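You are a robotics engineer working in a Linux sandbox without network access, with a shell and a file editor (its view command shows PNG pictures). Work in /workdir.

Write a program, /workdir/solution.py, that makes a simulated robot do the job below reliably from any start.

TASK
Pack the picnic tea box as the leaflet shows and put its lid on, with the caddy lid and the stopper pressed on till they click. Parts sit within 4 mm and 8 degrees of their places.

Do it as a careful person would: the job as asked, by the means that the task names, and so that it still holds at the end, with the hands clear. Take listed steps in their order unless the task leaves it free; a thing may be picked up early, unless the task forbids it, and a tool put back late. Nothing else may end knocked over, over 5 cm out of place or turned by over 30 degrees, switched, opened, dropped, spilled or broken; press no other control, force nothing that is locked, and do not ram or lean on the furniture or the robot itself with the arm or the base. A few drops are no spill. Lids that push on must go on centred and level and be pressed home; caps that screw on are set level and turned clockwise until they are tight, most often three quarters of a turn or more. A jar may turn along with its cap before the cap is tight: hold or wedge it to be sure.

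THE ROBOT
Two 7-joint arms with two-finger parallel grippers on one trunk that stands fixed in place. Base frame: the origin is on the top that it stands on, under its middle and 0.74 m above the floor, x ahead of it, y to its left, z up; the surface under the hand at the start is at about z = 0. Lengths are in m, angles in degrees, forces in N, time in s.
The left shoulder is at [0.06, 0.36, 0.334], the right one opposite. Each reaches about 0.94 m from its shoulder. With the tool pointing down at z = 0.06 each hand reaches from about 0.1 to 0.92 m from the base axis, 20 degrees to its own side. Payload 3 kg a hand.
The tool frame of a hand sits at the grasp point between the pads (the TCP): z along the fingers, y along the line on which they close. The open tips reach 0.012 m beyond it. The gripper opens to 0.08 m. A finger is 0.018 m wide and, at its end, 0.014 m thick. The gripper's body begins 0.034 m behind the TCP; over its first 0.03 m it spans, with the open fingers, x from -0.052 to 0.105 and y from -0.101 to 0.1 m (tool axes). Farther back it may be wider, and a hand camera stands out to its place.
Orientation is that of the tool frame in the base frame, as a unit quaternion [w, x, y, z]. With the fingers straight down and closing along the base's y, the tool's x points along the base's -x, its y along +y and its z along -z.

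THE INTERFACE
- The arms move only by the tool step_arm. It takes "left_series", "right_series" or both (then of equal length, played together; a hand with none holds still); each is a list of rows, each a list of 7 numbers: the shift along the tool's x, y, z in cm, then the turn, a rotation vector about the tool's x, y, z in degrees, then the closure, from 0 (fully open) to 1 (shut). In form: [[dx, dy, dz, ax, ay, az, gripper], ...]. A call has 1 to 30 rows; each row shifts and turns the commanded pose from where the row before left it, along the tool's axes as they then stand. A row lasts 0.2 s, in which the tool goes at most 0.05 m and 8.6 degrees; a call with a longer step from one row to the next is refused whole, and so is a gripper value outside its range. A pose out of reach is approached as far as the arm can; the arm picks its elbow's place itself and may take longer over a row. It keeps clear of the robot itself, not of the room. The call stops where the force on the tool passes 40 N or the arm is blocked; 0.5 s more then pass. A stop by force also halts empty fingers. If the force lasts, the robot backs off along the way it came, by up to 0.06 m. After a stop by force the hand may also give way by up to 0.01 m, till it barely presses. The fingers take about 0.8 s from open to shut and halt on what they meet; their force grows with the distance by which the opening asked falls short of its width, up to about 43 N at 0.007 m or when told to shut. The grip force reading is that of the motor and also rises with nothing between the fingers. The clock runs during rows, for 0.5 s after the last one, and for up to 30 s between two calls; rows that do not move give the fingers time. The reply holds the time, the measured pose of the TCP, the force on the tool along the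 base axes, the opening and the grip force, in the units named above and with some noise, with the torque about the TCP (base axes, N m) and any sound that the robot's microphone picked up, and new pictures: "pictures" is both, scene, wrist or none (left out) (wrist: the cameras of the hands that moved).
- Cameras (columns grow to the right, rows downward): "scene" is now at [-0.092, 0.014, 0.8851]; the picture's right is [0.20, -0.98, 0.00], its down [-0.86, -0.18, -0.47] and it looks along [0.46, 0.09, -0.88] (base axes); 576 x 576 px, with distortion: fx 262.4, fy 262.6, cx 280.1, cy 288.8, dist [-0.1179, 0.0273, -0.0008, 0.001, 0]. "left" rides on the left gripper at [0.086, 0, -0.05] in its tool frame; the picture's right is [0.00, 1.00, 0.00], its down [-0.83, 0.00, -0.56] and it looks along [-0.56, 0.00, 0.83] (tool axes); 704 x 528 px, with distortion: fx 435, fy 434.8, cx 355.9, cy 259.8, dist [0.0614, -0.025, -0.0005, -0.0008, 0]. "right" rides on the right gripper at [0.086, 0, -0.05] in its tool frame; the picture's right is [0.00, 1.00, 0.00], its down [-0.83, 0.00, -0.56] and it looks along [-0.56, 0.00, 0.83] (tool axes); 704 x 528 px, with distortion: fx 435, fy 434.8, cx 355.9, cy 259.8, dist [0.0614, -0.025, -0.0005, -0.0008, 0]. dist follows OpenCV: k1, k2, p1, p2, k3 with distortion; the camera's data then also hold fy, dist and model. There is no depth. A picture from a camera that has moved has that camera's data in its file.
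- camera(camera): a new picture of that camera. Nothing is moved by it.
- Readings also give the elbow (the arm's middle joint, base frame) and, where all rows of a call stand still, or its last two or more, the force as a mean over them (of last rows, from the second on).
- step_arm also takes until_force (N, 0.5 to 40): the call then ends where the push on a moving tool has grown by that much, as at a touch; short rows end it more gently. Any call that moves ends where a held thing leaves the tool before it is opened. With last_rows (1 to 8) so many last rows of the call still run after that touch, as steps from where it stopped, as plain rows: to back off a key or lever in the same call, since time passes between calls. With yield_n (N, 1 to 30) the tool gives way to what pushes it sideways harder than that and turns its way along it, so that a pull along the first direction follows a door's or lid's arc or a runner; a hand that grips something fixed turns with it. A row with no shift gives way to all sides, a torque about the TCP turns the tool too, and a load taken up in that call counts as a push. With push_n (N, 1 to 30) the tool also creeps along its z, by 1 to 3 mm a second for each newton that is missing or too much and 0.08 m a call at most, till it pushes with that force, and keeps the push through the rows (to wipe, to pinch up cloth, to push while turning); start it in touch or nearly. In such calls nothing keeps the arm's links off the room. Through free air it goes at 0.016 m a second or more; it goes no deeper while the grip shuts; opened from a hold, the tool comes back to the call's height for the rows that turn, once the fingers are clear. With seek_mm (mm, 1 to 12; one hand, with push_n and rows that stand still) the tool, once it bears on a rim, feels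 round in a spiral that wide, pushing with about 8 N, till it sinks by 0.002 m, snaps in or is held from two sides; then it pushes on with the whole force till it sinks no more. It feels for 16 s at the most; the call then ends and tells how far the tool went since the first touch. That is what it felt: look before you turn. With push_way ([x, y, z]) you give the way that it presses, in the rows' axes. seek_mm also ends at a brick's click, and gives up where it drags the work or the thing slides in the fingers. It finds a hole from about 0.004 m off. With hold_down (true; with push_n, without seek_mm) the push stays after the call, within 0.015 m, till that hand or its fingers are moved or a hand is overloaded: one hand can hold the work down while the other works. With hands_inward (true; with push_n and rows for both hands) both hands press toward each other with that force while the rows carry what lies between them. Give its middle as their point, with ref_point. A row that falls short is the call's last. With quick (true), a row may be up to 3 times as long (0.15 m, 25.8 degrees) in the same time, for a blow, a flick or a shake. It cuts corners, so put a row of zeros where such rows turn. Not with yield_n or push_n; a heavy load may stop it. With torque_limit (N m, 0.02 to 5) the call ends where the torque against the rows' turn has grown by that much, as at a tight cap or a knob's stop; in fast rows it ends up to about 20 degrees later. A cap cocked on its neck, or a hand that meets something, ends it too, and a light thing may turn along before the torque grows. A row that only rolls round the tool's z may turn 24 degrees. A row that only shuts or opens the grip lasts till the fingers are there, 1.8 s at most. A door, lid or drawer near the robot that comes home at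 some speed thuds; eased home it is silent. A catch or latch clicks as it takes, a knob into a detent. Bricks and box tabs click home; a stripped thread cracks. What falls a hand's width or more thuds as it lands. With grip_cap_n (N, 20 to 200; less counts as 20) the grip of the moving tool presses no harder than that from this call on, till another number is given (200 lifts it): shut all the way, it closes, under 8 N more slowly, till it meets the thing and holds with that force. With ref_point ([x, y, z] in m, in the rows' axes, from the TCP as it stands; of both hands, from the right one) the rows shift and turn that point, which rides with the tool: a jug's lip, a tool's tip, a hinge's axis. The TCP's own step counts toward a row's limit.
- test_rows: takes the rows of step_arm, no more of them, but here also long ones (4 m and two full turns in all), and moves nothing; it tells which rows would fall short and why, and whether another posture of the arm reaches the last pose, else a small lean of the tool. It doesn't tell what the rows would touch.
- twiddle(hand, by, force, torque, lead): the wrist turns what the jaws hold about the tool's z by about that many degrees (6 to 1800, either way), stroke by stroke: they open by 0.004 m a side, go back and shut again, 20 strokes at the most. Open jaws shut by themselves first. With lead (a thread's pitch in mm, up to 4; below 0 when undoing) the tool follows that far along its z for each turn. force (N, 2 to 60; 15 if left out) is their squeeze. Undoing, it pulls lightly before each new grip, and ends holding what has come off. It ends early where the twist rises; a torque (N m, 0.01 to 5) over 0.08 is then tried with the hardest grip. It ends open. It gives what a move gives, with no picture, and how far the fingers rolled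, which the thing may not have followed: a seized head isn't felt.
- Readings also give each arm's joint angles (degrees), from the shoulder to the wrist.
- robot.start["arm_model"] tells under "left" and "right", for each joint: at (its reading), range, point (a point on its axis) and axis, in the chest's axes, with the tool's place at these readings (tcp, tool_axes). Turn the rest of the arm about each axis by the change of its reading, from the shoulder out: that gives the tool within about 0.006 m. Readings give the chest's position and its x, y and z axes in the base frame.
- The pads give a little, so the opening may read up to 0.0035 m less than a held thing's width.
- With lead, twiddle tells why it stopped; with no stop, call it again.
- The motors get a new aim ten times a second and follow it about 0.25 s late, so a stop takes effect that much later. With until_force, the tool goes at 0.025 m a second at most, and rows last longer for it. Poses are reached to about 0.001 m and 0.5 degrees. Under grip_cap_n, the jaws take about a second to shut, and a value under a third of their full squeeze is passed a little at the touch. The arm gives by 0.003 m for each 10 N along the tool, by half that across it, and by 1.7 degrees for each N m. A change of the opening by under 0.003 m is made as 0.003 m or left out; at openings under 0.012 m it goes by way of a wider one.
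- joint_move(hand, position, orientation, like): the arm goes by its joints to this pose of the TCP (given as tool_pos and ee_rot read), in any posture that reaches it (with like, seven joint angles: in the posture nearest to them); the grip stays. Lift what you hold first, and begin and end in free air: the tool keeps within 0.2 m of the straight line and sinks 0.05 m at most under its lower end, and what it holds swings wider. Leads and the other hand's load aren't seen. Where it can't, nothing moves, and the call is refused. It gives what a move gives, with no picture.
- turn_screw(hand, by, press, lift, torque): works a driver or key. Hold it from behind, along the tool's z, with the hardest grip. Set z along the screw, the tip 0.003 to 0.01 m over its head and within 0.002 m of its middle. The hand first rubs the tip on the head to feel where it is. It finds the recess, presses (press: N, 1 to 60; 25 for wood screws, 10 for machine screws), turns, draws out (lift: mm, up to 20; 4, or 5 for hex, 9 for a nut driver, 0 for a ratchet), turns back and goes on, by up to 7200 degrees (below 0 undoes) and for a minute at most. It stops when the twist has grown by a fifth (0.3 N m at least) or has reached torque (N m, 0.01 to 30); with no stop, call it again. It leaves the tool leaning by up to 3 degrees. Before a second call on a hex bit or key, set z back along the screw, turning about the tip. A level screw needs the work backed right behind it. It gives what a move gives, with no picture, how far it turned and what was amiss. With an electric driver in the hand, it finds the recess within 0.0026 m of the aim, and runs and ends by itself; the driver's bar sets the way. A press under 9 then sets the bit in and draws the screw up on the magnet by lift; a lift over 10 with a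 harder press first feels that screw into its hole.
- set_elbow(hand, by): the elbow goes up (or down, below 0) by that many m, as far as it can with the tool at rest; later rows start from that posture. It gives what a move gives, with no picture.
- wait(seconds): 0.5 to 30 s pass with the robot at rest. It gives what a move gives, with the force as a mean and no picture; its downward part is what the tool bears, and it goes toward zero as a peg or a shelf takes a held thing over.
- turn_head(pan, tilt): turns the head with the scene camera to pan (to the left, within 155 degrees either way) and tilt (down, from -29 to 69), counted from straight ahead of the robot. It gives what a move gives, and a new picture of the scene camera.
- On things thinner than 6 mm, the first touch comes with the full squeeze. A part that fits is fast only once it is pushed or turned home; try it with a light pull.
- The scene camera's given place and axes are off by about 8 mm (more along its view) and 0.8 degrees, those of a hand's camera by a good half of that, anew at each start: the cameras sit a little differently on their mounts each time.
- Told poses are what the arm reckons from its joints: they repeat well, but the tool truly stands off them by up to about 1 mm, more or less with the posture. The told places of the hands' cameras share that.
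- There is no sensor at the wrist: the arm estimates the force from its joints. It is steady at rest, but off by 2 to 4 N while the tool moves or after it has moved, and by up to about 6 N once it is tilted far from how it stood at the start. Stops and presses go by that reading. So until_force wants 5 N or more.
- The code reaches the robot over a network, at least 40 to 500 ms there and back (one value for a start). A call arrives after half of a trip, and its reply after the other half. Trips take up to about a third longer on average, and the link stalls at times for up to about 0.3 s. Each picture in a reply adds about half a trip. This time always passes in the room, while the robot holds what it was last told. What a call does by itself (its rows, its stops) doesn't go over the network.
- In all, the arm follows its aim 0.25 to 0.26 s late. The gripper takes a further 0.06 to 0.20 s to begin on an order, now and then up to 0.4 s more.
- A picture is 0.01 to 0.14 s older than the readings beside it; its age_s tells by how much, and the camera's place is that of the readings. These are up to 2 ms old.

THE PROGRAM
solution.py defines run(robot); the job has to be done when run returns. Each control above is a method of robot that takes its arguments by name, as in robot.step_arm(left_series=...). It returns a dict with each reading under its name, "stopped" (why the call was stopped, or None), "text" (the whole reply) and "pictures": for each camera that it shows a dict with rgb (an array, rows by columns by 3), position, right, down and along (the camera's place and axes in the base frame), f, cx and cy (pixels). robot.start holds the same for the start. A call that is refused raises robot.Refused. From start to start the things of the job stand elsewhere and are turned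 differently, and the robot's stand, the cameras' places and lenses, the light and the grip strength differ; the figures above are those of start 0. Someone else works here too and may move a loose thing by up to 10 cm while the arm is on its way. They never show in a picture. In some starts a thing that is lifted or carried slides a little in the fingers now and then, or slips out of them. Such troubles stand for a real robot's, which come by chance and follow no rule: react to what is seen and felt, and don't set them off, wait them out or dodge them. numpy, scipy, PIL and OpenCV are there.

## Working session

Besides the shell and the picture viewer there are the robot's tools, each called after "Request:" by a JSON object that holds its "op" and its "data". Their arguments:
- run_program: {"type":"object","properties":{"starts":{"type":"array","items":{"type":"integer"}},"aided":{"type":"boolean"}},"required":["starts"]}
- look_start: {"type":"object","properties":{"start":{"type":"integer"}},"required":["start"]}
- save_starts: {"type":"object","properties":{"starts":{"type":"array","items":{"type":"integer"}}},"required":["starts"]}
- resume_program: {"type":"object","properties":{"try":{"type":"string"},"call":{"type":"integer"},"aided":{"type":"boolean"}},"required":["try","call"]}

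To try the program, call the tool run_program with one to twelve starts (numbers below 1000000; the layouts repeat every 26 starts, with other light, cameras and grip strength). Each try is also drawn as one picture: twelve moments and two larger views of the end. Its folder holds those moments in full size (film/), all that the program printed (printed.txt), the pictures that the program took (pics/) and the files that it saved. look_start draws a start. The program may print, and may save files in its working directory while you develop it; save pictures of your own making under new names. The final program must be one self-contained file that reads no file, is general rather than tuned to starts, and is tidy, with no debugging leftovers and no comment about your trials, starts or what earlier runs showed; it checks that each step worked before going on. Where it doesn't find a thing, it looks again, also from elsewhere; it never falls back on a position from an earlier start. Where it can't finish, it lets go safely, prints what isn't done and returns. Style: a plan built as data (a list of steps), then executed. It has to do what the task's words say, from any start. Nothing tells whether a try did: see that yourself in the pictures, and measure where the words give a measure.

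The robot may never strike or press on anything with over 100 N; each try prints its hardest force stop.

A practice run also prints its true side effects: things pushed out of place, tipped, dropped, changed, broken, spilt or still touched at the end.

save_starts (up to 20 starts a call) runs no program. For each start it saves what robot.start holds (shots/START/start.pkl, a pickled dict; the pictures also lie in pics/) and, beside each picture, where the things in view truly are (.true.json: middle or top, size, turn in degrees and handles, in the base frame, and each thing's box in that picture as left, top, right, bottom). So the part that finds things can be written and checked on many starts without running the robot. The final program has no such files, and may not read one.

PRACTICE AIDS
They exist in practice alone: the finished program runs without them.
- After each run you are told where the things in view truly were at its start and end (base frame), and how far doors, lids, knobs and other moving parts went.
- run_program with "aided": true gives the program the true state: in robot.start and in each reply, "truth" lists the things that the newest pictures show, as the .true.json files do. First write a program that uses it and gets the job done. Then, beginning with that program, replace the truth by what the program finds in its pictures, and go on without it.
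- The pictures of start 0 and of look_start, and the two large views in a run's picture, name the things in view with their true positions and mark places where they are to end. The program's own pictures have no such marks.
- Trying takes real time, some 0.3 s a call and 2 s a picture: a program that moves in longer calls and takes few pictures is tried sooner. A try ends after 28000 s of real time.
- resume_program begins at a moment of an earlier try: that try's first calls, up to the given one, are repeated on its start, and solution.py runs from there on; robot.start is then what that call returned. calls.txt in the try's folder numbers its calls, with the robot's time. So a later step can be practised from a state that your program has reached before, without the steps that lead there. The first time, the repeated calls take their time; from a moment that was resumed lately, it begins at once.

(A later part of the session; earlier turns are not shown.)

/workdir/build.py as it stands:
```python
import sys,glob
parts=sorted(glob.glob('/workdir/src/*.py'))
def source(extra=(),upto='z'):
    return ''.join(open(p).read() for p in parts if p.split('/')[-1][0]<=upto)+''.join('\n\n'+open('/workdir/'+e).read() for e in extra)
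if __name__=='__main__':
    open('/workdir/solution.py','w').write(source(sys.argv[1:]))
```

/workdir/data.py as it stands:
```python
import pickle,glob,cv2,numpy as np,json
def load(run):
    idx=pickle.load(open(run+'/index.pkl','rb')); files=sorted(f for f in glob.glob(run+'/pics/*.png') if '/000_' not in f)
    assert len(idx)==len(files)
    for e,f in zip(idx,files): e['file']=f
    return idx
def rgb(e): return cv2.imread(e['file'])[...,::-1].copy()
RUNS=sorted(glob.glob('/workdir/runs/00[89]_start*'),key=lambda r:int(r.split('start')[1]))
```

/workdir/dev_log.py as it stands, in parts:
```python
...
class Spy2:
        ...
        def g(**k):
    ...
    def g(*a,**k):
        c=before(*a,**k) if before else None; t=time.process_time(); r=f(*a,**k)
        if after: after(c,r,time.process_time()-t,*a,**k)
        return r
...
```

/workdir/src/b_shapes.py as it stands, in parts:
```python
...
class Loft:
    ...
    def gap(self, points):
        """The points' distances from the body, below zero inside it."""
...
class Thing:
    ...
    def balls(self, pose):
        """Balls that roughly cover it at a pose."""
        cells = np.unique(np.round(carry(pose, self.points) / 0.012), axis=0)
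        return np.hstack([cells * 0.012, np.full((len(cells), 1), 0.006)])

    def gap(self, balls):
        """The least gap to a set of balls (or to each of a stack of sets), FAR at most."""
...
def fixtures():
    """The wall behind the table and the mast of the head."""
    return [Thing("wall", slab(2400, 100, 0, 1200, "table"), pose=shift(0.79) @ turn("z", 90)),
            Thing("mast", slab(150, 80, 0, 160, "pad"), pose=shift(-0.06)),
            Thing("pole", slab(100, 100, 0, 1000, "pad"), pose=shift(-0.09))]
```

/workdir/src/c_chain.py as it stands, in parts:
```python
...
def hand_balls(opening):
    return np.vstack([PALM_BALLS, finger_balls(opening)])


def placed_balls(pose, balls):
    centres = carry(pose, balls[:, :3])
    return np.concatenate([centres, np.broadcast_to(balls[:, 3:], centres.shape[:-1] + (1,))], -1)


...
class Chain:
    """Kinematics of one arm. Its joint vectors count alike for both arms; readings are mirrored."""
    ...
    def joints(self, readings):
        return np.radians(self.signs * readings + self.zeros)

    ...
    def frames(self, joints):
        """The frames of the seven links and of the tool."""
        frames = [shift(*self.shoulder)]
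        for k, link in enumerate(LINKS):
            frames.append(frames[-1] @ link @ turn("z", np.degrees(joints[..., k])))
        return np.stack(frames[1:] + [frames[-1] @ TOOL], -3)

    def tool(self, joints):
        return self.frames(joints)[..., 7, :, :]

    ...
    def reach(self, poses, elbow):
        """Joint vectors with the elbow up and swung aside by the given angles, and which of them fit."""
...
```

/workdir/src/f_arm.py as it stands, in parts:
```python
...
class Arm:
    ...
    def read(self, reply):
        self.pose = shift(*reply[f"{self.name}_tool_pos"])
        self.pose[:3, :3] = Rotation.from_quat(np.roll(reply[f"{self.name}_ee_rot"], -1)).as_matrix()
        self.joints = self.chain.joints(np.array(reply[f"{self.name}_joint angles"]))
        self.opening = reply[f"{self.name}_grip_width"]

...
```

```bash
cd /workdir && cat > t_tmp.py <<'E'
from vis import *
import re
st=pickle.load(open('shots/0/start.pkl','rb')); ch={h:Chain(st['arm_model'][h],st['chest position']) for h in('left','right')}
F=fixtures()
for d in sorted(glob.glob('runs/0[12][2579]_start*')):
    txt=open(d+'/log.txt').read().split('\n') if __import__('os').path.exists(d+'/log.txt') else []
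    for i,l in enumerate(txt):
        if 'REFUSED' in l and 'no way' in l:
            m=re.findall(r'\[([^\]]*)\]',l); pos=np.array(m[-2].split(),float); like=np.array(m[-1].split(),float)
            h=min(ch,key=lambda h:np.linalg.norm(ch[h].tool(ch[h].joints(like))[:3,3]*1000-pos)); c=ch[h]; q=c.joints(like)
            B=np.vstack([c.balls(q),placed_balls(c.tool(q),hand_balls(0.08))]); g=np.array([F[2].gap(b[None]) for b in B])
            body=any("robot's body" in x for x in txt[i+1:i+12])
            if g.min()<0.045: print(d[5:],h,pos,'pole %.0f'%(g.min()*1000),g.argmin(),B[g.argmin()]*1000,'mast %.0f'%(F[1].gap(B)*1000),'BODY' if body else '')
E
python t_tmp.py | uniq
```

```text
015_start19 left [ 289.5 -388.7  200. ] pole 41 14 [ 55.81  36.76 409.79  55.  ] mast 50 
022_start68 left [  75.  -131.9  200. ] pole 20 64 [ -0.06 -86.61 275.09  20.  ] mast 50 BODY
022_start68 left [  75.7 -131.8  213.8] pole 20 64 [ -0.02 -87.74 288.86  20.  ] mast 50 
022_start68 left [  76.3 -133.3  212.8] pole 20 64 [  0.31 -87.47 286.51  20.  ] mast 50 
022_start68 left [  75.  -131.9  200. ] pole 20 64 [ -0.03 -86.5  274.84  20.  ] mast 50 BODY
022_start68 left [  75.  -131.9  200. ] pole 21 64 [  0.6  -86.94 275.16  20.  ] mast 50 BODY
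022_start68 left [  79.8 -135.7  217. ] pole 29 57 [  1.03 -98.57 292.37  20.  ] mast 50 
022_start68 left [  75.  -131.9  200. ] pole 24 57 [  3.59 -87.6  278.72  20.  ] mast 50 BODY
022_start68 left [  77.8 -134.2  209.5] pole 27 64 [  7.19 -78.99 281.2   20.  ] mast 50 
022_start68 left [  75.  -131.9  200. ] pole 20 64 [ -0.06 -86.61 275.09  20.  ] mast 50 BODY
022_start70 left [  99.5 -141.1  200. ] pole 35 64 [  15.48 -104.19  269.42   20.  ] mast 50 BODY
022_start70 left [ 100.9 -140.5  200. ] pole 37 64 [  16.57 -103.34  269.42   20.  ] mast 50 BODY
```

```bash
cd /workdir && ls runs/022_start68 runs/022_start68/film | head -40
```

```text
runs/022_start68:
calls.txt
film
film.png
log.txt
pics
printed.txt
rec.pkl
solution.py

runs/022_start68/film:
00_0s.png
01_26s.png
02_93s.png
03_116s.png
04_186s.png
05_239s.png
06_335s.png
07_416s.png
08_517s.png
09_640s.png
10_881s.png
11_988s.png
```

View /workdir/runs/022_start68/film/07_416s.png

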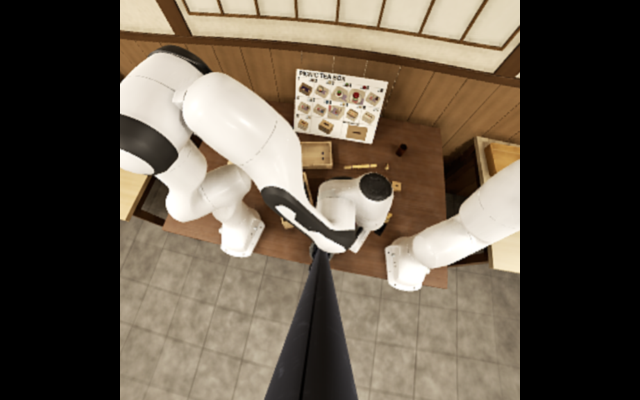

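```bash
cd /workdir && cat > t_tmp.py <<'E'
from vis import *
import re,os
st=pickle.load(open('shots/0/start.pkl','rb')); ch={h:Chain(st['arm_model'][h],st['chest position']) for h in('left','right')}
def show(tag,c,q):
    B=np.vstack([c.balls(q),placed_balls(c.tool(q),hand_balls(0.08))]); g=np.hypot(B[:,0]+0.09,B[:,1])-B[:,3]
    k=g[:25].argmin(); j=25+g[25:].argmin(); return min(g),'%s links %.0f #%d %s hand %.0f %s'%(tag,g[k]*1000,k,(B[k,:3]*1000).round(),g[j]*1000,(B[j,:3]*1000).round())
for d in sorted(glob.glob('runs/0[12][2579]_start*')):
    txt=open(d+'/log.txt').read().split('\n') if os.path.exists(d+'/log.txt') else []
    for i,l in enumerate(txt):
        if 'REFUSED' in l and 'no way' in l:
            m=re.findall(r'\[([^\]]*)\]',l); pos=np.array(m[-2].split(),float); like=np.array(m[-1].split(),float)
            h=min(ch,key=lambda h:np.linalg.norm(ch[h].tool(ch[h].joints(like))[:3,3]*1000-pos)); c=ch[h]; q=c.joints(like)
            g,s=show(d[5:]+' '+h+str(pos),c,q)
            if g<0.12: print(s,'BODY' if any("robot's body" in x for x in txt[i+1:i+12]) else '')
out=[]
for d in sorted(glob.glob('runs/0[12][2579]_start*')):
    if not os.path.exists(d+'/rec.pkl'): continue
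    for e in pickle.load(open(d+'/rec.pkl','rb')):
        if e['tool'][0,3]<0.16 and abs(e['tool'][1,3])<0.25:
            c=ch[e['hand']]; q,ok=c.reach(e['tool'][None],np.zeros(1))
            if ok[0]: out.append(show('ok '+d[5:]+' '+e['hand']+str((e['tool'][:3,3]*1000).round()),c,q[0]))
for g,s in sorted(out)[:22]: print(s)
E
python t_tmp.py | uniq
```

```text
015_start19 left[ 289.5 -388.7  200. ] links 95 #14 [ 56.  37. 410.] hand 431 [ 243. -305.  266.] 
015_start19 left[ 236.4 -366.7  200. ] links 120 #14 [ 66.  79. 511.] hand 389 [ 203. -286.  275.] 
015_start21 left[ 233.1 -388.6  320. ] links 116 #14 [ 65.  72. 500.] hand 414 [ 222. -302.  395.] 
015_start21 left[ 273.9 -412.2  200. ] links 115 #14 [ 78.  30. 362.] hand 436 [ 228. -328.  266.] 
022_start68 left[  75.  -131.9  200. ] links 107 #23 [ 66. -12. 390.] hand 105 [ -0. -87. 275.] BODY
022_start68 left[  75.7 -131.8  213.8] links 112 #23 [ 71. -11. 404.] hand 106 [ -0. -88. 289.] 
022_start68 left[  76.3 -133.3  212.8] links 107 #23 [ 66. -11. 402.] hand 106 [  0. -87. 287.] 
022_start68 left[  75.  -131.9  200. ] links 103 #23 [ 63. -13. 390.] hand 105 [ -0. -86. 275.] BODY
022_start68 left[  75.  -131.9  200. ] links 108 #23 [ 68. -12. 390.] hand 106 [  1. -87. 275.] BODY
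022_start68 left[  79.8 -135.7  217. ] links 114 #23 [ 73. -11. 404.] hand 107 [  9. -79. 288.] 
022_start68 left[  75.  -131.9  200. ] links 110 #23 [ 69. -17. 393.] hand 105 [ 14. -69. 275.] BODY
022_start68 left[  77.8 -134.2  209.5] links 111 #23 [ 71. -12. 398.] hand 105 [  7. -79. 281.] 
022_start68 left[  75.  -131.9  200. ] links 107 #23 [ 66. -12. 390.] hand 105 [ -0. -87. 275.] BODY
022_start70 left[  99.5 -141.1  200. ] links 119 #23 [ 79.  10. 365.] hand 128 [  15. -104.  269.] BODY
022_start70 left[ 100.9 -140.5  200. ] links 118 #23 [ 78.  11. 365.] hand 128 [  17. -103.  269.] BODY
ok 022_start70 right[98. 68. 48.] links 65 #21 [ 13.  46. 272.] hand 119 [ 18.  90. 130.]
ok 015_start18 right[98. 68. 48.] links 65 #21 [ 14.  46. 272.] hand 120 [ 18.  90. 130.]
ok 022_start70 right[ 98.  67. 200.] links 66 #21 [ 24.   4. 420.] hand 118 [ 18.  88. 282.]
ok 017_start2 right[124. 127.  89.] links 66 #21 [ 22.  21. 279.] hand 160 [ 40. 125. 166.]
ok 015_start18 right[ 98.  67. 200.] links 66 #21 [ 24.   5. 420.] hand 119 [ 18.  89. 282.]
ok 017_start2 right[125. 128. 200.] links 69 #21 [ 25.  19. 390.] hand 161 [ 41. 125. 278.]
ok 015_start17 left[  97. -197.   74.] links 79 #17 [ 47.   7. 460.] hand 161 [  25. -140.  143.]
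ok 015_start2 right[127. 140. 200.] links 82 #20 [ 22.  18. 471.] hand 167 [ 45. 129. 281.]
ok 015_start16 right[143. 148. 200.] links 82 #20 [ 23.  18. 459.] hand 181 [ 96.  76. 276.]
ok 022_start70 left[ 100. -145.   89.] links 82 #17 [ 44.  41. 482.] hand 128 [ 29. -88. 159.]
ok 015_start2 right[127. 140.  89.] links 88 #20 [ 23.  38. 372.] hand 166 [ 46. 128. 170.]
ok 022_start76 right[153.  69.  89.] links 92 #21 [ 50.  -6. 293.] hand 154 [ 60.  91. 155.]
ok 022_start76 right[154.  67. 200.] links 92 #21 [ 50.  -7. 404.] hand 154 [ 60.  90. 266.]
ok 017_start24 right[154.  68.  88.] links 93 #21 [ 50.  -7. 292.] hand 155 [ 61.  90. 154.]
ok 017_start24 right[154.  68. 200.] links 93 #21 [ 51.  -6. 404.] hand 155 [ 61.  91. 267.]
ok 015_start16 right[131. 131. 254.] links 93 #20 [ 34.  16. 525.] hand 150 [ 48. 101. 330.]
ok 015_start16 right[134. 133. 307.] links 94 #20 [ 36.  11. 569.] hand 154 [ 51. 103. 383.]
ok 022_start68 left[ 84. -88. 200.] links 114 #23 [ 73. -22. 415.] hand 96 [  2. -71. 279.]
ok 022_start68 right[160.  85. 200.] links 97 #21 [ 53.  27. 407.] hand 157 [ 77.  60. 276.]
ok 022_start68 right[125. 154. 200.] links 98 #19 [ 40.   4. 516.] hand 182 [ 87.  68. 243.]
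ok 015_start16 right[125. 155. 200.] links 98 #19 [ 40.   5. 516.] hand 182 [ 87.  69. 243.]
ok 015_start16 right[156. 116. 200.] links 98 #20 [ 40.  -3. 468.] hand 191 [117.  41. 278.]
```

```bash
cd /workdir && cat > t_tmp.py <<'E'
from vis import *
import re,os
st=pickle.load(open('shots/0/start.pkl','rb')); ch={h:Chain(st['arm_model'][h],st['chest position']) for h in('left','right')}
def show(tag,c,tool):
    B=placed_balls(tool,hand_balls(0.08)); o=c.shoulder*[1,-1,1]; g=np.hypot(B[:,0]-o[0],B[:,1]-o[1])-B[:,3]
    j=g.argmin(); k=(B[:,0]-B[:,3]).argmin()
    return g[j],'%s foot %.0f %s backmost %s'%(tag,g[j]*1000,(B[j,:3]*1000).round(),(B[k]*1000).round())
for d in sorted(glob.glob('runs/0[12][2579]_start*')):
    txt=open(d+'/log.txt').read().split('\n') if os.path.exists(d+'/log.txt') else []
    for i,l in enumerate(txt):
        if 'REFUSED' in l and 'no way' in l and any("robot's body" in x for x in txt[i+1:i+12]):
            m=re.findall(r'\[([^\]]*)\]',l); pos=np.array(m[-2].split(),float); like=np.array(m[-1].split(),float)
            h=min(ch,key=lambda h:np.linalg.norm(ch[h].tool(ch[h].joints(like))[:3,3]*1000-pos)); c=ch[h]; q=c.joints(like)
            print(show(d[5:]+' '+h+str(pos),c,c.tool(q))[1],np.degrees(q).round())
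out=[]
for d in sorted(glob.glob('runs/0[12][2579]_start*')):
    if not os.path.exists(d+'/rec.pkl'): continue
    for e in pickle.load(open(d+'/rec.pkl','rb')):
        c=ch[e['hand']]; out.append(show('ok '+d[5:]+' '+e['hand']+str((e['tool'][:3,3]*1000).round()),c,e['tool']))
for g,s in sorted(out)[:10]: print(s)
E
python t_tmp.py | uniq; grep -h -B3 "robot's body" runs/017_start2/log.txt runs/019_start40/log.txt | sed -e 's/  */ /g' | cut -c1-250;  ./lg 22_70 'plan tube left' 'STEP whisk' 200 | grep -v "fell short" | sed -n '1,12p;28,42p' | cut -c1-160
```

```text
022_start68 left[  75.  -131.9  200. ] foot 183 [  87. -170.  262.] backmost [  -6. -108.  279.   20.] [ -53.   -1.  -35. -145.   -8.  153.   23.]
022_start68 left[  75.  -131.9  200. ] foot 183 [  87. -170.  262.] backmost [  -6. -107.  279.   20.] [ -18.   -2.  -70. -144.  -11.  153.   26.]
022_start68 left[  75.  -131.9  200. ] foot 183 [  88. -170.  262.] backmost [  -5. -108.  279.   20.] [ -88.   -1.    0. -145.   -6.  153.   22.]
022_start68 left[  75.  -131.9  200. ] foot 180 [  77. -172.  262.] backmost [ -9. -90. 244.   8.] [ -53.   -1.  -35. -144.  -12.  151.   42.]
022_start68 left[  75.  -131.9  200. ] foot 183 [  87. -170.  262.] backmost [  -6. -108.  279.   20.] [ -53.   -1.  -35. -145.   -8.  153.   23.]
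022_start70 left[  99.5 -141.1  200. ] foot 188 [  78. -164.  267.] backmost [  15. -104.  269.   20.] [ -86.   -0.    0. -149.   -7.  169.   10.]
022_start70 left[ 100.9 -140.5  200. ] foot 189 [  79. -163.  267.] backmost [  17. -124.  277.   20.] [ -51.   -1.  -35. -149.   -8.  169.   12.]
ok 015_start14 left[ 203. -296.  200.] foot 99 [ 143. -274.  297.] backmost [ 143. -274.  297.   21.]
ok 015_start14 left[ 204. -295.  200.] foot 99 [ 144. -273.  297.] backmost [ 144. -273.  297.   21.]
ok 015_start14 left[ 204. -295.  200.] foot 99 [ 143. -273.  297.] backmost [ 143. -273.  297.   21.]
ok 015_start14 left[ 204. -296.  200.] foot 99 [ 144. -273.  297.] backmost [ 144. -273.  297.   21.]
ok 015_start14 left[ 203. -295.  200.] foot 100 [ 143. -273.  298.] backmost [ 143. -273.  298.   21.]
ok 015_start14 left[ 204. -296.  201.] foot 100 [ 144. -274.  298.] backmost [ 144. -274.  298.   21.]
ok 015_start14 left[ 204. -295.  201.] foot 100 [ 144. -273.  298.] backmost [ 144. -273.  298.   21.]
ok 015_start14 left[ 204. -295.  200.] foot 100 [ 144. -273.  298.] backmost [ 144. -273.  298.   21.]
ok 015_start14 left[ 204. -295.  200.] foot 100 [ 144. -273.  297.] backmost [ 144. -273.  297.   21.]
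ok 015_start14 left[ 204. -295.  200.] foot 100 [ 143. -272.  297.] backmost [ 143. -272.  297.   21.]
57 176s step l 1 p [ 92.1 94.3 200.4] F [ 0.5 -1. 0.1] w 20.4 g 0 
59 picture l
 refit bowl True 0.84/159 mv [-0.5 -0.3] err [-0.2 -0.5 0.3] tilt 0.0/0
60 179s step l 6 p [ 92.8 94.3 153.9] F [ 1.2 -1. 0.6] w 20.4 g 0 left hand out of reach, approached as far as the arm can: row 3 (row 3: the arm would meet the robot's body; short by 0.009 m and 0.0 degrees) 
 off [ 0.8 0.4 65.4] 0.1
61 180s step l 4 p [ 92.8 94.3 154. ] F [ 1.2 -1. 0.6] w 20.4 g 0 left hand out of reach, approached as far as the arm can: row 1 (row 1: the arm would meet the robot's body; short by 0.016 m and 0.0 degrees) 
--
154 469s step l 1 p [ 188.1 -288. 199.7] F [-1. -0.5 -2.6] w 57.4 g 0 
156 picture l
 refit caddy lid True 0.86/107 mv [-0.6 0. ] err [-0.2 0.7 0.4] tilt 0.0/0
157 474s step l 8 p [ 187.2 -288.2 99.2] F [ 0. 0.9 -1. ] w 57.4 g 0 left hand out of reach, approached as far as the arm can: row 6 (row 6: the arm would meet the robot's body; short by 0.013 m and 0.0 degrees) 
 off [ 0.4 0.1 50.6] 0.2
158 475s step l 3 p [ 187.1 -288.2 99.5] F [ 0. 0.9 -1. ] w 57.4 g 0 left hand out of reach, approached as far as the arm can: row 1 (row 1: the arm would meet the robot's body; short by 0.017 m and 0.0 degrees) 
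 plan tube left lean 20 to 20 score 9.8 (0.0, 0.0) 6s
125 pic126 joint_move REFUSED it found no way there; nothing moved [99.5 -141.1 200. ] [86.1 -0.4 -0. 149.2 6.8 11.3 -10.3]
127 321s l 1 p [89.6 -104.6 204.6] F [-1.1 0.5 0.7] w 80.0 g 0 
128 322s l 1 p [89.1 -114.3 200. ] F [-0.7 -0.2 0.3] w 80.0 g 0 
129 323s l 1 p [89.4 -123.1 198.7] F [-0.3 0.6 0.5] w 80.0 g 0 
130 324s l 1 p [92.5 -129.7 197.7] F [-0.5 0.2 1.9] w 80.0 g 0 
131 326s l 1 p [94.8 -136.4 198.9] F [0. 1.1 0.6] w 80.0 g 0 
132 328s l 1 p [99.1 -141.1 199.3] F [-0.9 1.1 1.7] w 80.0 g 0 
133 330s l 1 p [99.6 -141.2 199.3] F [-0.7 1.3 0.6] w 17.4 g 0 
 tube True 0.93/69 mv [1.4 0.6] err [1.2 0.5 0.2] tilt 0.0/0
134 331s l 6 p [99.7 -141.1 199.5] F [-0.7 1.3 0.5] w 17.4 g 0 left hand out of reach, approached as far as the arm can: row 1 (row 1: the arm would meet the ro
 off [-1.2 -0.6 111.1] 0.4
 off [0.6 0.2 111.6] 0.1
149 366s l 6 p [101.3 -140.7 200. ] F [-1.3 1.3 1.1] w 17.4 g 0 left hand out of reach, approached as far as the arm can: row 1 (row 1: the arm would meet the r
 off [0.6 0.2 111.6] 0.1
=== STEP tube 149 366s
 plan tube None 9s
 plan tube left lean 20 to 20 score 9.9 (0.0, 0.0) 7s
153 pic155 390s l 1 p [99.7 -145.6 199.6] F [-0.2 -0.1 1.3] w 17.4 g 0 
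 tube True 0.93/68 mv [-0.3 0.8] err [0.8 0.9 0.2] tilt 0.0/0
156 392s l 6 p [100.1 -145.2 88.2] F [-0.2 1. 2.2] w 17.4 g 0 
158 pic still tube True 0.77/85
159 396s l 7 uf8 p [99.5 -144.7 58. ] F [-1.9 1.3 2. ] w 17.4 g 0 
160 398s l 1 p [99.6 -144.8 58.3] F [-2.3 1.3 3.1] w 5.1 g 43 
161 399s l 4 p [99.7 -144.9 69.4] F [-1.2 0.6 1. ] w 5.1 g 44 
162 401s l 7 p [99.9 -145.1 200.1] F [-1.2 0.3 0.6] w 5.1 g 44 
164 405s l 1 p [275. -130.9 199.8] F [-0.6 0.8 1.1] w 5.1 g 44 
```

```bash
cd /workdir && cat > t_tmp.py <<'E'
from vis import *
st=pickle.load(open('shots/0/start.pkl','rb')); c=Chain(st['arm_model']['left'],st['chest position'])
for like in ([53.2,-1.,35.,144.6,7.6,26.8,-23.3],[86.1,-0.4,-0.,149.2,6.8,11.3,-10.3]):
    q=c.joints(np.array(like)); print((c.balls(q)[9:]*1000).round().astype(int).tolist()); print((c.frames(q)[:,:3,3]*1000).round().tolist())
print([ (r['left_joint angles']) for r in [st]], c.joints(np.array(st['left_joint angles'])))
E
python t_tmp.py; cat dev_probe.py | head -40
```

```text
[[58, 363, 550, 60], [88, 325, 611, 58], [119, 286, 652, 55], [79, 285, 651, 55], [39, 281, 651, 55], [-1, 280, 650, 55], [31, 221, 645, 58], [63, 158, 618, 58], [65, 119, 567, 58], [106, 101, 532, 48], [147, 77, 489, 32], [158, 48, 448, 32], [155, 0, 384, 48], [106, -6, 388, 50], [66, -12, 390, 50], [78, -53, 407, 50], [86, -91, 439, 48], [83, -100, 389, 48]]
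[[60.0, 360.0, 334.0], [60.0, 360.0, 334.0], [57.0, 364.0, 650.0], [59.0, 282.0, 651.0], [71.0, -11.0, 390.0], [71.0, -11.0, 390.0], [84.0, -97.0, 404.0], [75.0, -132.0, 200.0]]
[[60, 362, 550, 60], [92, 324, 610, 58], [125, 286, 650, 55], [85, 284, 650, 55], [45, 279, 650, 55], [6, 276, 650, 55], [39, 219, 640, 58], [74, 160, 606, 58], [76, 125, 553, 58], [117, 111, 516, 48], [158, 92, 471, 32], [169, 68, 428, 32], [167, 25, 360, 48], [118, 17, 363, 50], [79, 10, 365, 50], [92, -27, 389, 50], [99, -58, 427, 48], [99, -75, 380, 48]]
[[60.0, 360.0, 334.0], [60.0, 360.0, 334.0], [60.0, 362.0, 650.0], [65.0, 280.0, 650.0], [84.0, 11.0, 365.0], [84.0, 11.0, 365.0], [99.0, -70.0, 394.0], [99.0, -141.0, 200.0]]
[[-6.8, -8.0, -0.1, 135.8, 0.0, 52.2, -6.9]] [ 0.12 -0.14  0.   -2.37  0.    2.23  0.12]
def run(robot):
    p=Packer(robot,PLAN); out=[]; Thing.FAR=0.2
    take_truth(p.things,robot.start['truth'])
    rng=np.random.default_rng(int(abs(p.box.pose[0,3]*1e5)))
    for a in p.arms: a.rise(0.42)
    fix=[t for t in p.arms[0].scene if t.name in('mast','pole','foot')]
    def jm(arm,q):
        pose=arm.chain.tool(q)
        try:
            r=arm.call(robot.joint_move,hand=arm.name,position=pose[:3,3].tolist(),orientation=np.roll(Rotation.from_matrix(pose[:3,:3]).as_quat(),1).tolist(),like=arm.chain.readings(q).tolist())
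            return r['stopped'] or ''
        except Setback as e: return str(e)
    def tr(arm,poses):
        ways=inverse(np.array([arm.pose,*poses[:-1]]))@poses
        rows=np.column_stack([100*ways[:,:3,3],np.degrees(rotation_vector(ways)),np.zeros(len(poses))])
        try: return robot.test_rows(**{arm.name+'_series':rows.tolist()})['text']
        except robot.Refused as e: return 'REFUSED '+str(e)
    def near(arm,q):
        b=arm.body_balls(q); hand=b[27:]; far=b[23:]
        return min(gap_between(b,arm.other.body_balls(arm.other.joints)),gap_to(fix,b[13:]),gap_between(far,b[:9])+0.03)
    t0=time.time()
    for arm in p.arms:
        arm.other.park(int(rng.integers(2))); n=0
        for _ in range(600):
            if n>=22 or time.time()-t0>900: break
            kind=rng.choice(['other','other','pole','own','own'])
            c={'other':arm.other.chain.shoulder[:2],'pole':np.array([-0.09,0]),'own':arm.chain.shoulder[:2]}[kind]
            ang=rng.uniform(-70,70) if kind!='other' else arm.chain.side*rng.uniform(-10,90)
            d=np.array([np.cos(np.radians(ang)),np.sin(np.radians(ang)),0]); z=rng.uniform(0.2,0.33)
            lean=rng.choice([0,0,20,-20,45,-45]) if kind!='own' else rng.choice([30,45,60]); yaw=rng.uniform(0,360) if kind!='own' else ang+rng.uniform(-30,30)
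            R=turn('z',yaw)@leaning(lean)
            line=np.array([shift(*(np.r_[c,z]+d*r))@R for r in np.arange(0.38,0.0,-0.01)])
            q,f=arm.chain.reach(line[:1],np.radians([rng.choice([0,0,35,-35])]))
            if not f[0] or arm.chain.slack(q[0])<5: continue
            Q=[]
            for pose in line:
                q,f=arm.chain.follow(pose[None],q)
                if not f[0] or arm.chain.slack(q[0])<2 or q[0,3]>-0.6: break
                Q.append(q[0])
            G=np.array([near(arm,q) for q in Q])
```

```bash
cd /workdir && ls src && wc -l src/*.py && cat src/i_skills.py
```

```text
a_head.py
b_shapes.py
c_chain.py
e_vision.py
e_zfind.py
f_arm.py
g_bench.py
h_grasp.py
i_skills.py
j_plan.py
   93 src/a_head.py
  192 src/b_shapes.py
  122 src/c_chain.py
  178 src/e_vision.py
  112 src/e_zfind.py
  292 src/f_arm.py
  137 src/g_bench.py
  159 src/h_grasp.py
  328 src/i_skills.py
   27 src/j_plan.py
 1640 total


# ---------------------------------------------------------------- handling the parts

@dataclass
class Step:
    """Puts a part on a seat of its holder (x, y, z; mm), into which it goes by `depth` (mm)."""
    part: str
    holder: str
    seat: tuple
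    depth: float
    pressed: bool = False       # till it clicks
    covers: bool = False        # the part hides its holder from the hand's camera
    by_way_of: "Step" = None    # where it is stood up first if it lies on its side
    ends_alike: bool = False    # which end is its top shows only when it stands


ON_SEAT = spread(3, 3, 0, 0, 0, 1)
ASKEW = spread(5, 5, 2, 2, 2, 2)
TRIES = 15  # for each step; the margins get tighter after every five


class Packer(Planner):
    """Carries out the steps of a plan."""

    def __init__(self, robot, plan):
        super().__init__(robot)
        self.steps = {step.part: step for step in plan}
        self.reseated = Counter()
        self.tightness, self.box_pushed = 0, False

    def seat(self, step):
        return self.things[step.holder].pose @ shift(*np.array(step.seat) * MM)

    # -- picking up

    def close_in(self, part, move, opening):
        """Looks at a part from high, makes sure from low that it is still there and brings the fingers down."""
        arm, planned = move.approach.arm, part.centre
        mark = part.holder or part
        camera_low = (part.pose @ move.tool)[2, 0] < -0.25
        for first_look in (True, False):
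            picture = self.inspect(mark, arm, part.pose @ move.tool) if camera_low else None
            arm.hover(move.approach)
            arm.grip(opening)
            if not self.refit(picture or arm.picture(), mark) or np.linalg.norm(part.centre - planned) > 0.012:
                raise Lost(part, f"the {part} is not where it was")
            goal = part.pose @ move.tool
            arm.glide(shift(z=part.heights(part.pose)[1] + 0.03 - goal[2, 3]) @ goal)
            if not first_look or self.is_still_there(arm.picture(), mark):
                break
            arm.rise()
        arm.glide(goal, 0.005, until_force=8)

    @staticmethod
    def is_still_there(picture, thing):
        twin = thing.at(thing.pose)
        share, amount = fit([picture], twin, ON_TABLE)
        return amount < 12 or share > 0.3 and np.linalg.norm(twin.centre - thing.centre) < 3 * MM

    def take(self, part, move):
        arm, part.pose = move.approach.arm, part.pose @ move.spin
        with arm.trying(move.approach):
            self.close_in(part, move, move.grasp.opening * MM)
        miss = (inverse(arm.pose) @ part.pose @ move.tool)[:3, 3] * [1, 0, 1]  # The fingers centre it along y.
        arm.grip(0.0)
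        if not -4.5 < arm.opening / MM - move.grasp.width < 3 + 12 * bool(move.grasp.yaw):
            raise Lost(part, f"the fingers missed the {part}")
        part.ride(None)
        arm.load, arm.hold, arm.grasp, arm.origin = part, shift(*miss) @ inverse(move.tool), move.grasp, part.pose
        if move.grasp.drags:
            arm.hold[1, 3] = 0
        arm.glide(shift(z=0.012) @ arm.pose, 0.004)
        arm.rise()

    def push(self, part, move):
        arm = move.approach.arm
        with arm.trying(move.approach):
            self.close_in(part, move, 0.0)
            arm.glide(shift(*move.push + 0.008 * unit(move.push)) @ arm.pose, 0.005, until_force=12)
        part.move(shift(*move.push) @ part.pose)
        arm.glide(shift(*-0.005 * unit(move.push)) @ arm.pose)
        arm.rise()

    # -- putting down

    def check_holder(self, picture, holder):
        """Corrects where a holder is: one that stands in the box is seen together with it."""
        inside = holder.holder and not self.steps[holder.name].covers
        outer = self.box if inside else holder
        if self.refit(picture, outer) is False:
            raise Lost(outer, f"the {outer} is not where it was")
        if inside and holder.name != "bowl":
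            self.refit(picture, holder, ON_SEAT)

    def bring(self, arm, goals):
        """Carries the load over one of a stack of poses and tells which."""
        approach = arm.approach(goals @ inverse(arm.hold), arm.grasp.opening * MM)
        if not approach:
            raise Setback(f"the {arm.load} cannot be put down as it is held")
        arm.hover(approach)
        return approach.choice

    def lower(self, arm, pose, depth):
        """Lowers the load straight toward a pose, the last of the way slowly, till it bears."""
        goal = pose @ inverse(arm.hold)
        arm.glide(shift(z=arm.pose[2, 3] - goal[2, 3]) @ goal)
        if not arm.feel(shift(z=depth + 0.015) @ goal, 0.005, until_force=8):
            arm.touch_down(depth + 0.02)

    def let_go(self, arm, pose):
        """Opens the fingers and leaves the load to settle at a pose."""
        arm.load.move(pose)
        arm.load = None
        arm.grip(arm.grasp.opening * MM)
        arm.glide(shift(z=0.02) @ arm.pose, 0.005)
        arm.rise()

    def set_down(self, arm, goals):
        """Puts the load down at one of a stack of poses."""
        goal = goals[self.bring(arm, goals)]
        self.lower(arm, goal, 0.0)
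        self.let_go(arm, goal)

    def insert(self, arm, step, seat):
        """Lowers the load into its seat, jiggles it if it stands too high, and tells whether it is in."""
        def height():
            return (arm.load.pose[2, 3] - seat[2, 3]) / MM

        self.lower(arm, seat, step.depth * MM)
        for radius in (2.5 * MM, 4 * MM):
            if 2 + 2 * step.pressed < height() < step.depth + 10:
                arm.jiggle(radius)
                arm.touch_down((height() + 5) * MM)
        return height() < (step.depth - 2 if step.pressed else 15)

    def press_home(self, arm, holder, seat):
        """Presses the load down till it clicks: gently as it is held, then from above with the shut fingers."""
        part = arm.load
        top = carry(part.pose, [part.high * UP])[0]
        if arm.press(14):  # The holder now moves with the part, and is slid to the middle of its own seat.
            slide = shift(*(self.seat(self.steps[holder.name]) - holder.pose)[:2, 3])
            arm.feel(slide @ arm.pose, MM, until_force=8)
            holder.move(slide @ holder.pose)
            return self.let_go(arm, slide @ seat)
        self.let_go(arm, seat)
        arm.grip(0.0)
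        arm.glide(shift(*top + 0.012 * UP - arm.fingertips) @ arm.pose, 0.01)
        arm.touch_down(0.025)
        clicked = arm.press(22) or arm.press(32)
        arm.rise()
        if not clicked:
            raise Setback(f"the {part} did not click")

    def put(self, arm, step):
        """Brings the load over its seat, lines it up by eye, puts it in and lets go."""
        part, holder = arm.load, self.things[step.holder]
        spin = part.spins[self.bring(arm, self.seat(step) @ part.spins)]
        arm.heard_click = False
        for _ in range(1 if step.covers else 3):
            if not step.covers:
                self.check_holder(arm.picture(), holder)
            if self.insert(arm, step, self.seat(step) @ spin):
                break
            arm.rise()
        else:
            raise Setback(f"the {part} does not go into its place")
        if step.pressed:
            self.press_home(arm, holder, self.seat(step) @ spin)
        else:
            self.let_go(arm, self.seat(step) @ spin)
            if holder is not self.stand:
                self.examine(step, arm)
        part.ride(holder)

    def examine(self, step, arm=None):
        """Makes sure by eye that a part sits on its seat, and notes how it lies if it is there but askew."""
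        part, holder = self.things[step.part], self.things[step.holder]
        spin = min(part.spins, key=lambda spin: angle_between((self.seat(step) @ spin)[:3, 0], part.pose[:3, 0]))
        part.move(self.seat(step) @ spin)
        picture = self.inspect(part, arm, arm and arm.pose)
        if not step.covers:
            self.check_holder(picture, holder)
        seat = self.seat(step) @ spin
        level, askew = part.at(seat), part.at(seat)
        level_share, askew_share = fit([picture], level, ON_SEAT)[0], fit([picture], askew, ASKEW, 30)[0]
        if max(level_share, askew_share) < 0.4:
            raise Lost(part, f"the {part} is not in its place")
        aside = np.linalg.norm((level.pose - seat)[:3, 3]) > 3 * MM and not step.covers
        if step.pressed or (aside or askew_share > level_share + 0.15) and self.reseated[part] < 2:
            self.reseated[part] += 1
            part.move(askew.pose if askew_share > level_share + 0.15 else level.pose)
            raise Setback(f"the {part} does not sit properly")
        part.move(level.pose)

    # -- finding what was lost

    def is_near_seat(self, step):
        part = self.things[step.part]
        return part.pose is not None and np.linalg.norm((self.seat(step) - part.pose)[:2, 3]) < 0.05

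    def wipe(self, stand):
        """Wipes off what may lie on top of the stand. Tells whether the fingers passed: if not, something is in it."""
        tops = stand.pose @ stand.spins @ shift(z=stand.high[2] + 3 * MM)
        starts, ends = (tops @ shift(x) @ leaning(0) for x in (-0.045, 0.045))
        approach = best_of(arm.approach(starts, 0.01, np.where(arm.hand_room(ends, 0.01).min(0) > 0, 0, -np.inf))
                           for arm in self.arms)
        if not approach:
            return True
        arm, start = approach.arm, starts[approach.choice]
        arm.hover(approach)
        arm.grip(0.01)
        with arm.trying(approach):
            arm.glide(start, 0.005, until_force=8)
        stopped = arm.feel(ends[approach.choice], 2 * MM, until_force=8)
        if stopped:
            arm.glide(start)
        arm.rise()
        return not stopped

    def find_again(self, thing):
        """Seeks a lost thing on its seat if it was last near that, then where it last was, then all over the table."""
        step, spots = self.steps.get(thing.name), [] if thing.pose is None else [thing.centre[:2]]
        over_stand = step and step.by_way_of and self.is_near_seat(step.by_way_of)
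        if step and self.is_near_seat(step):
            try:
                self.examine(step)
                return thing.ride(self.things[step.holder])
            except Lost:
                thing.move(thing.pose, known=False)
        if over_stand and not self.search([thing], [spots]) and not self.wipe(self.stand):
            thing.move(self.seat(step.by_way_of))
            thing.ride(self.stand)
        if not self.search([thing], [spots, *SURVEYS]):
            raise Setback(f"the {thing} is nowhere to be seen")

    # -- whole steps

    def undone(self):
        return [step for step in self.steps.values() if self.things[step.part].holder is not self.things[step.holder]]

    def advance(self, step):
        """Does the next thing that a step calls for: puts the part in, or else makes that possible."""
        part = self.things[step.part]
        if step.by_way_of and not part.upright:
            step = step.by_way_of
        seat, holder = self.seat(step), self.things[step.holder]
        in_the_way = step.covers and part.heights(part.pose)[0] > 0.03
        doubtful = step.ends_alike and not part.upright
        if not (in_the_way or doubtful) and (move := self.plan_carry(part, seat @ part.spins)):
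            if step.covers:
                self.check_holder(self.inspect(holder, move.approach.arm, move.end), holder)
            self.take(part, move)
            return self.put(move.approach.arm, step)
        if not self.can_hold(part, seat):
            self.plan_afresh(self.tightness + 1)
            raise Setback(f"no hand can get at the place of the {part}")
        for tilt in part.tilts[:1] if part.upright else part.tilts[:2]:
            places = self.free_places(part, part.rests([tilt])[0], seat[:3, 3])
            if move := self.plan_carry(part, places):
                self.take(part, move)
                self.set_down(move.approach.arm, places)
                return part.move(part.pose, known=not (doubtful and part.upright))
        if move := self.plan_push_out(part):
            return self.push(part, move)
        if self.tightness and not self.box_pushed and (move := self.plan_room_for(part)):
            self.push(self.box, move)
            self.box_pushed = True
            return self.plan_afresh(0)
        self.plan_afresh(self.tightness + 1)
        raise Lost(part, f"no hand can get at the {part}")

    def plan_afresh(self, tightness):
        self.tightness = min(tightness, len(MARGINS) - 2)
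        for arm in self.arms:
            arm.plan_afresh(MARGINS[self.tightness])

    def free_hands(self):
        """Gets both hands up and empty. A load goes back to where it was; on the table, any free place will do."""
        for arm in self.arms:
            if arm.pose[2, 3] < HOVER - 0.01:
                if not arm.load:
                    arm.grip(max(arm.asked, arm.opening + 0.012))
                try:
                    arm.rise()
                except Setback:
                    arm.park()
            if arm.load:
                on_table = arm.load.heights(arm.origin)[0] < 3 * MM
                places = self.free_places(arm.load, arm.origin, arm.origin[:3, 3]) if on_table else []
                self.set_down(arm, np.array([arm.origin, *places]))

    def work(self):
        """Works on the first step that is not done, again and again, till all are or one has had its tries."""
        tries = Counter()
        while (steps := self.undone()) and tries[steps[0].part] < TRIES:
            step = steps[0]
            if tries[step.part] % 5 == 0:
                self.plan_afresh(tries[step.part] and self.tightness + 1)
            tries[step.part] += 1
            try:
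                self.free_hands()
                if not self.surveyed:
                    self.survey()
                for name in ("box", (step.by_way_of or step).holder, step.part):
                    if not self.things[name].known:
                        self.find_again(self.things[name])
                if step in self.undone():
                    self.advance(step)
            except Setback as setback:
                self.note(setback)

    def note(self, setback):
        print(setback)
        if isinstance(setback, Lost):
            setback.thing.ride(None)
            setback.thing.move(setback.thing.pose, known=False)

    def stand_clear(self):
        """Lets go of anything still held, on whatever is below it if need be, and takes the arms away."""
        with suppress(Setback):
            self.free_hands()
        for arm in self.arms:
            with suppress(Setback):
                if arm.load:
                    arm.touch_down(arm.pose[2, 3])
                    self.let_go(arm, arm.load.pose)
                arm.park()
```

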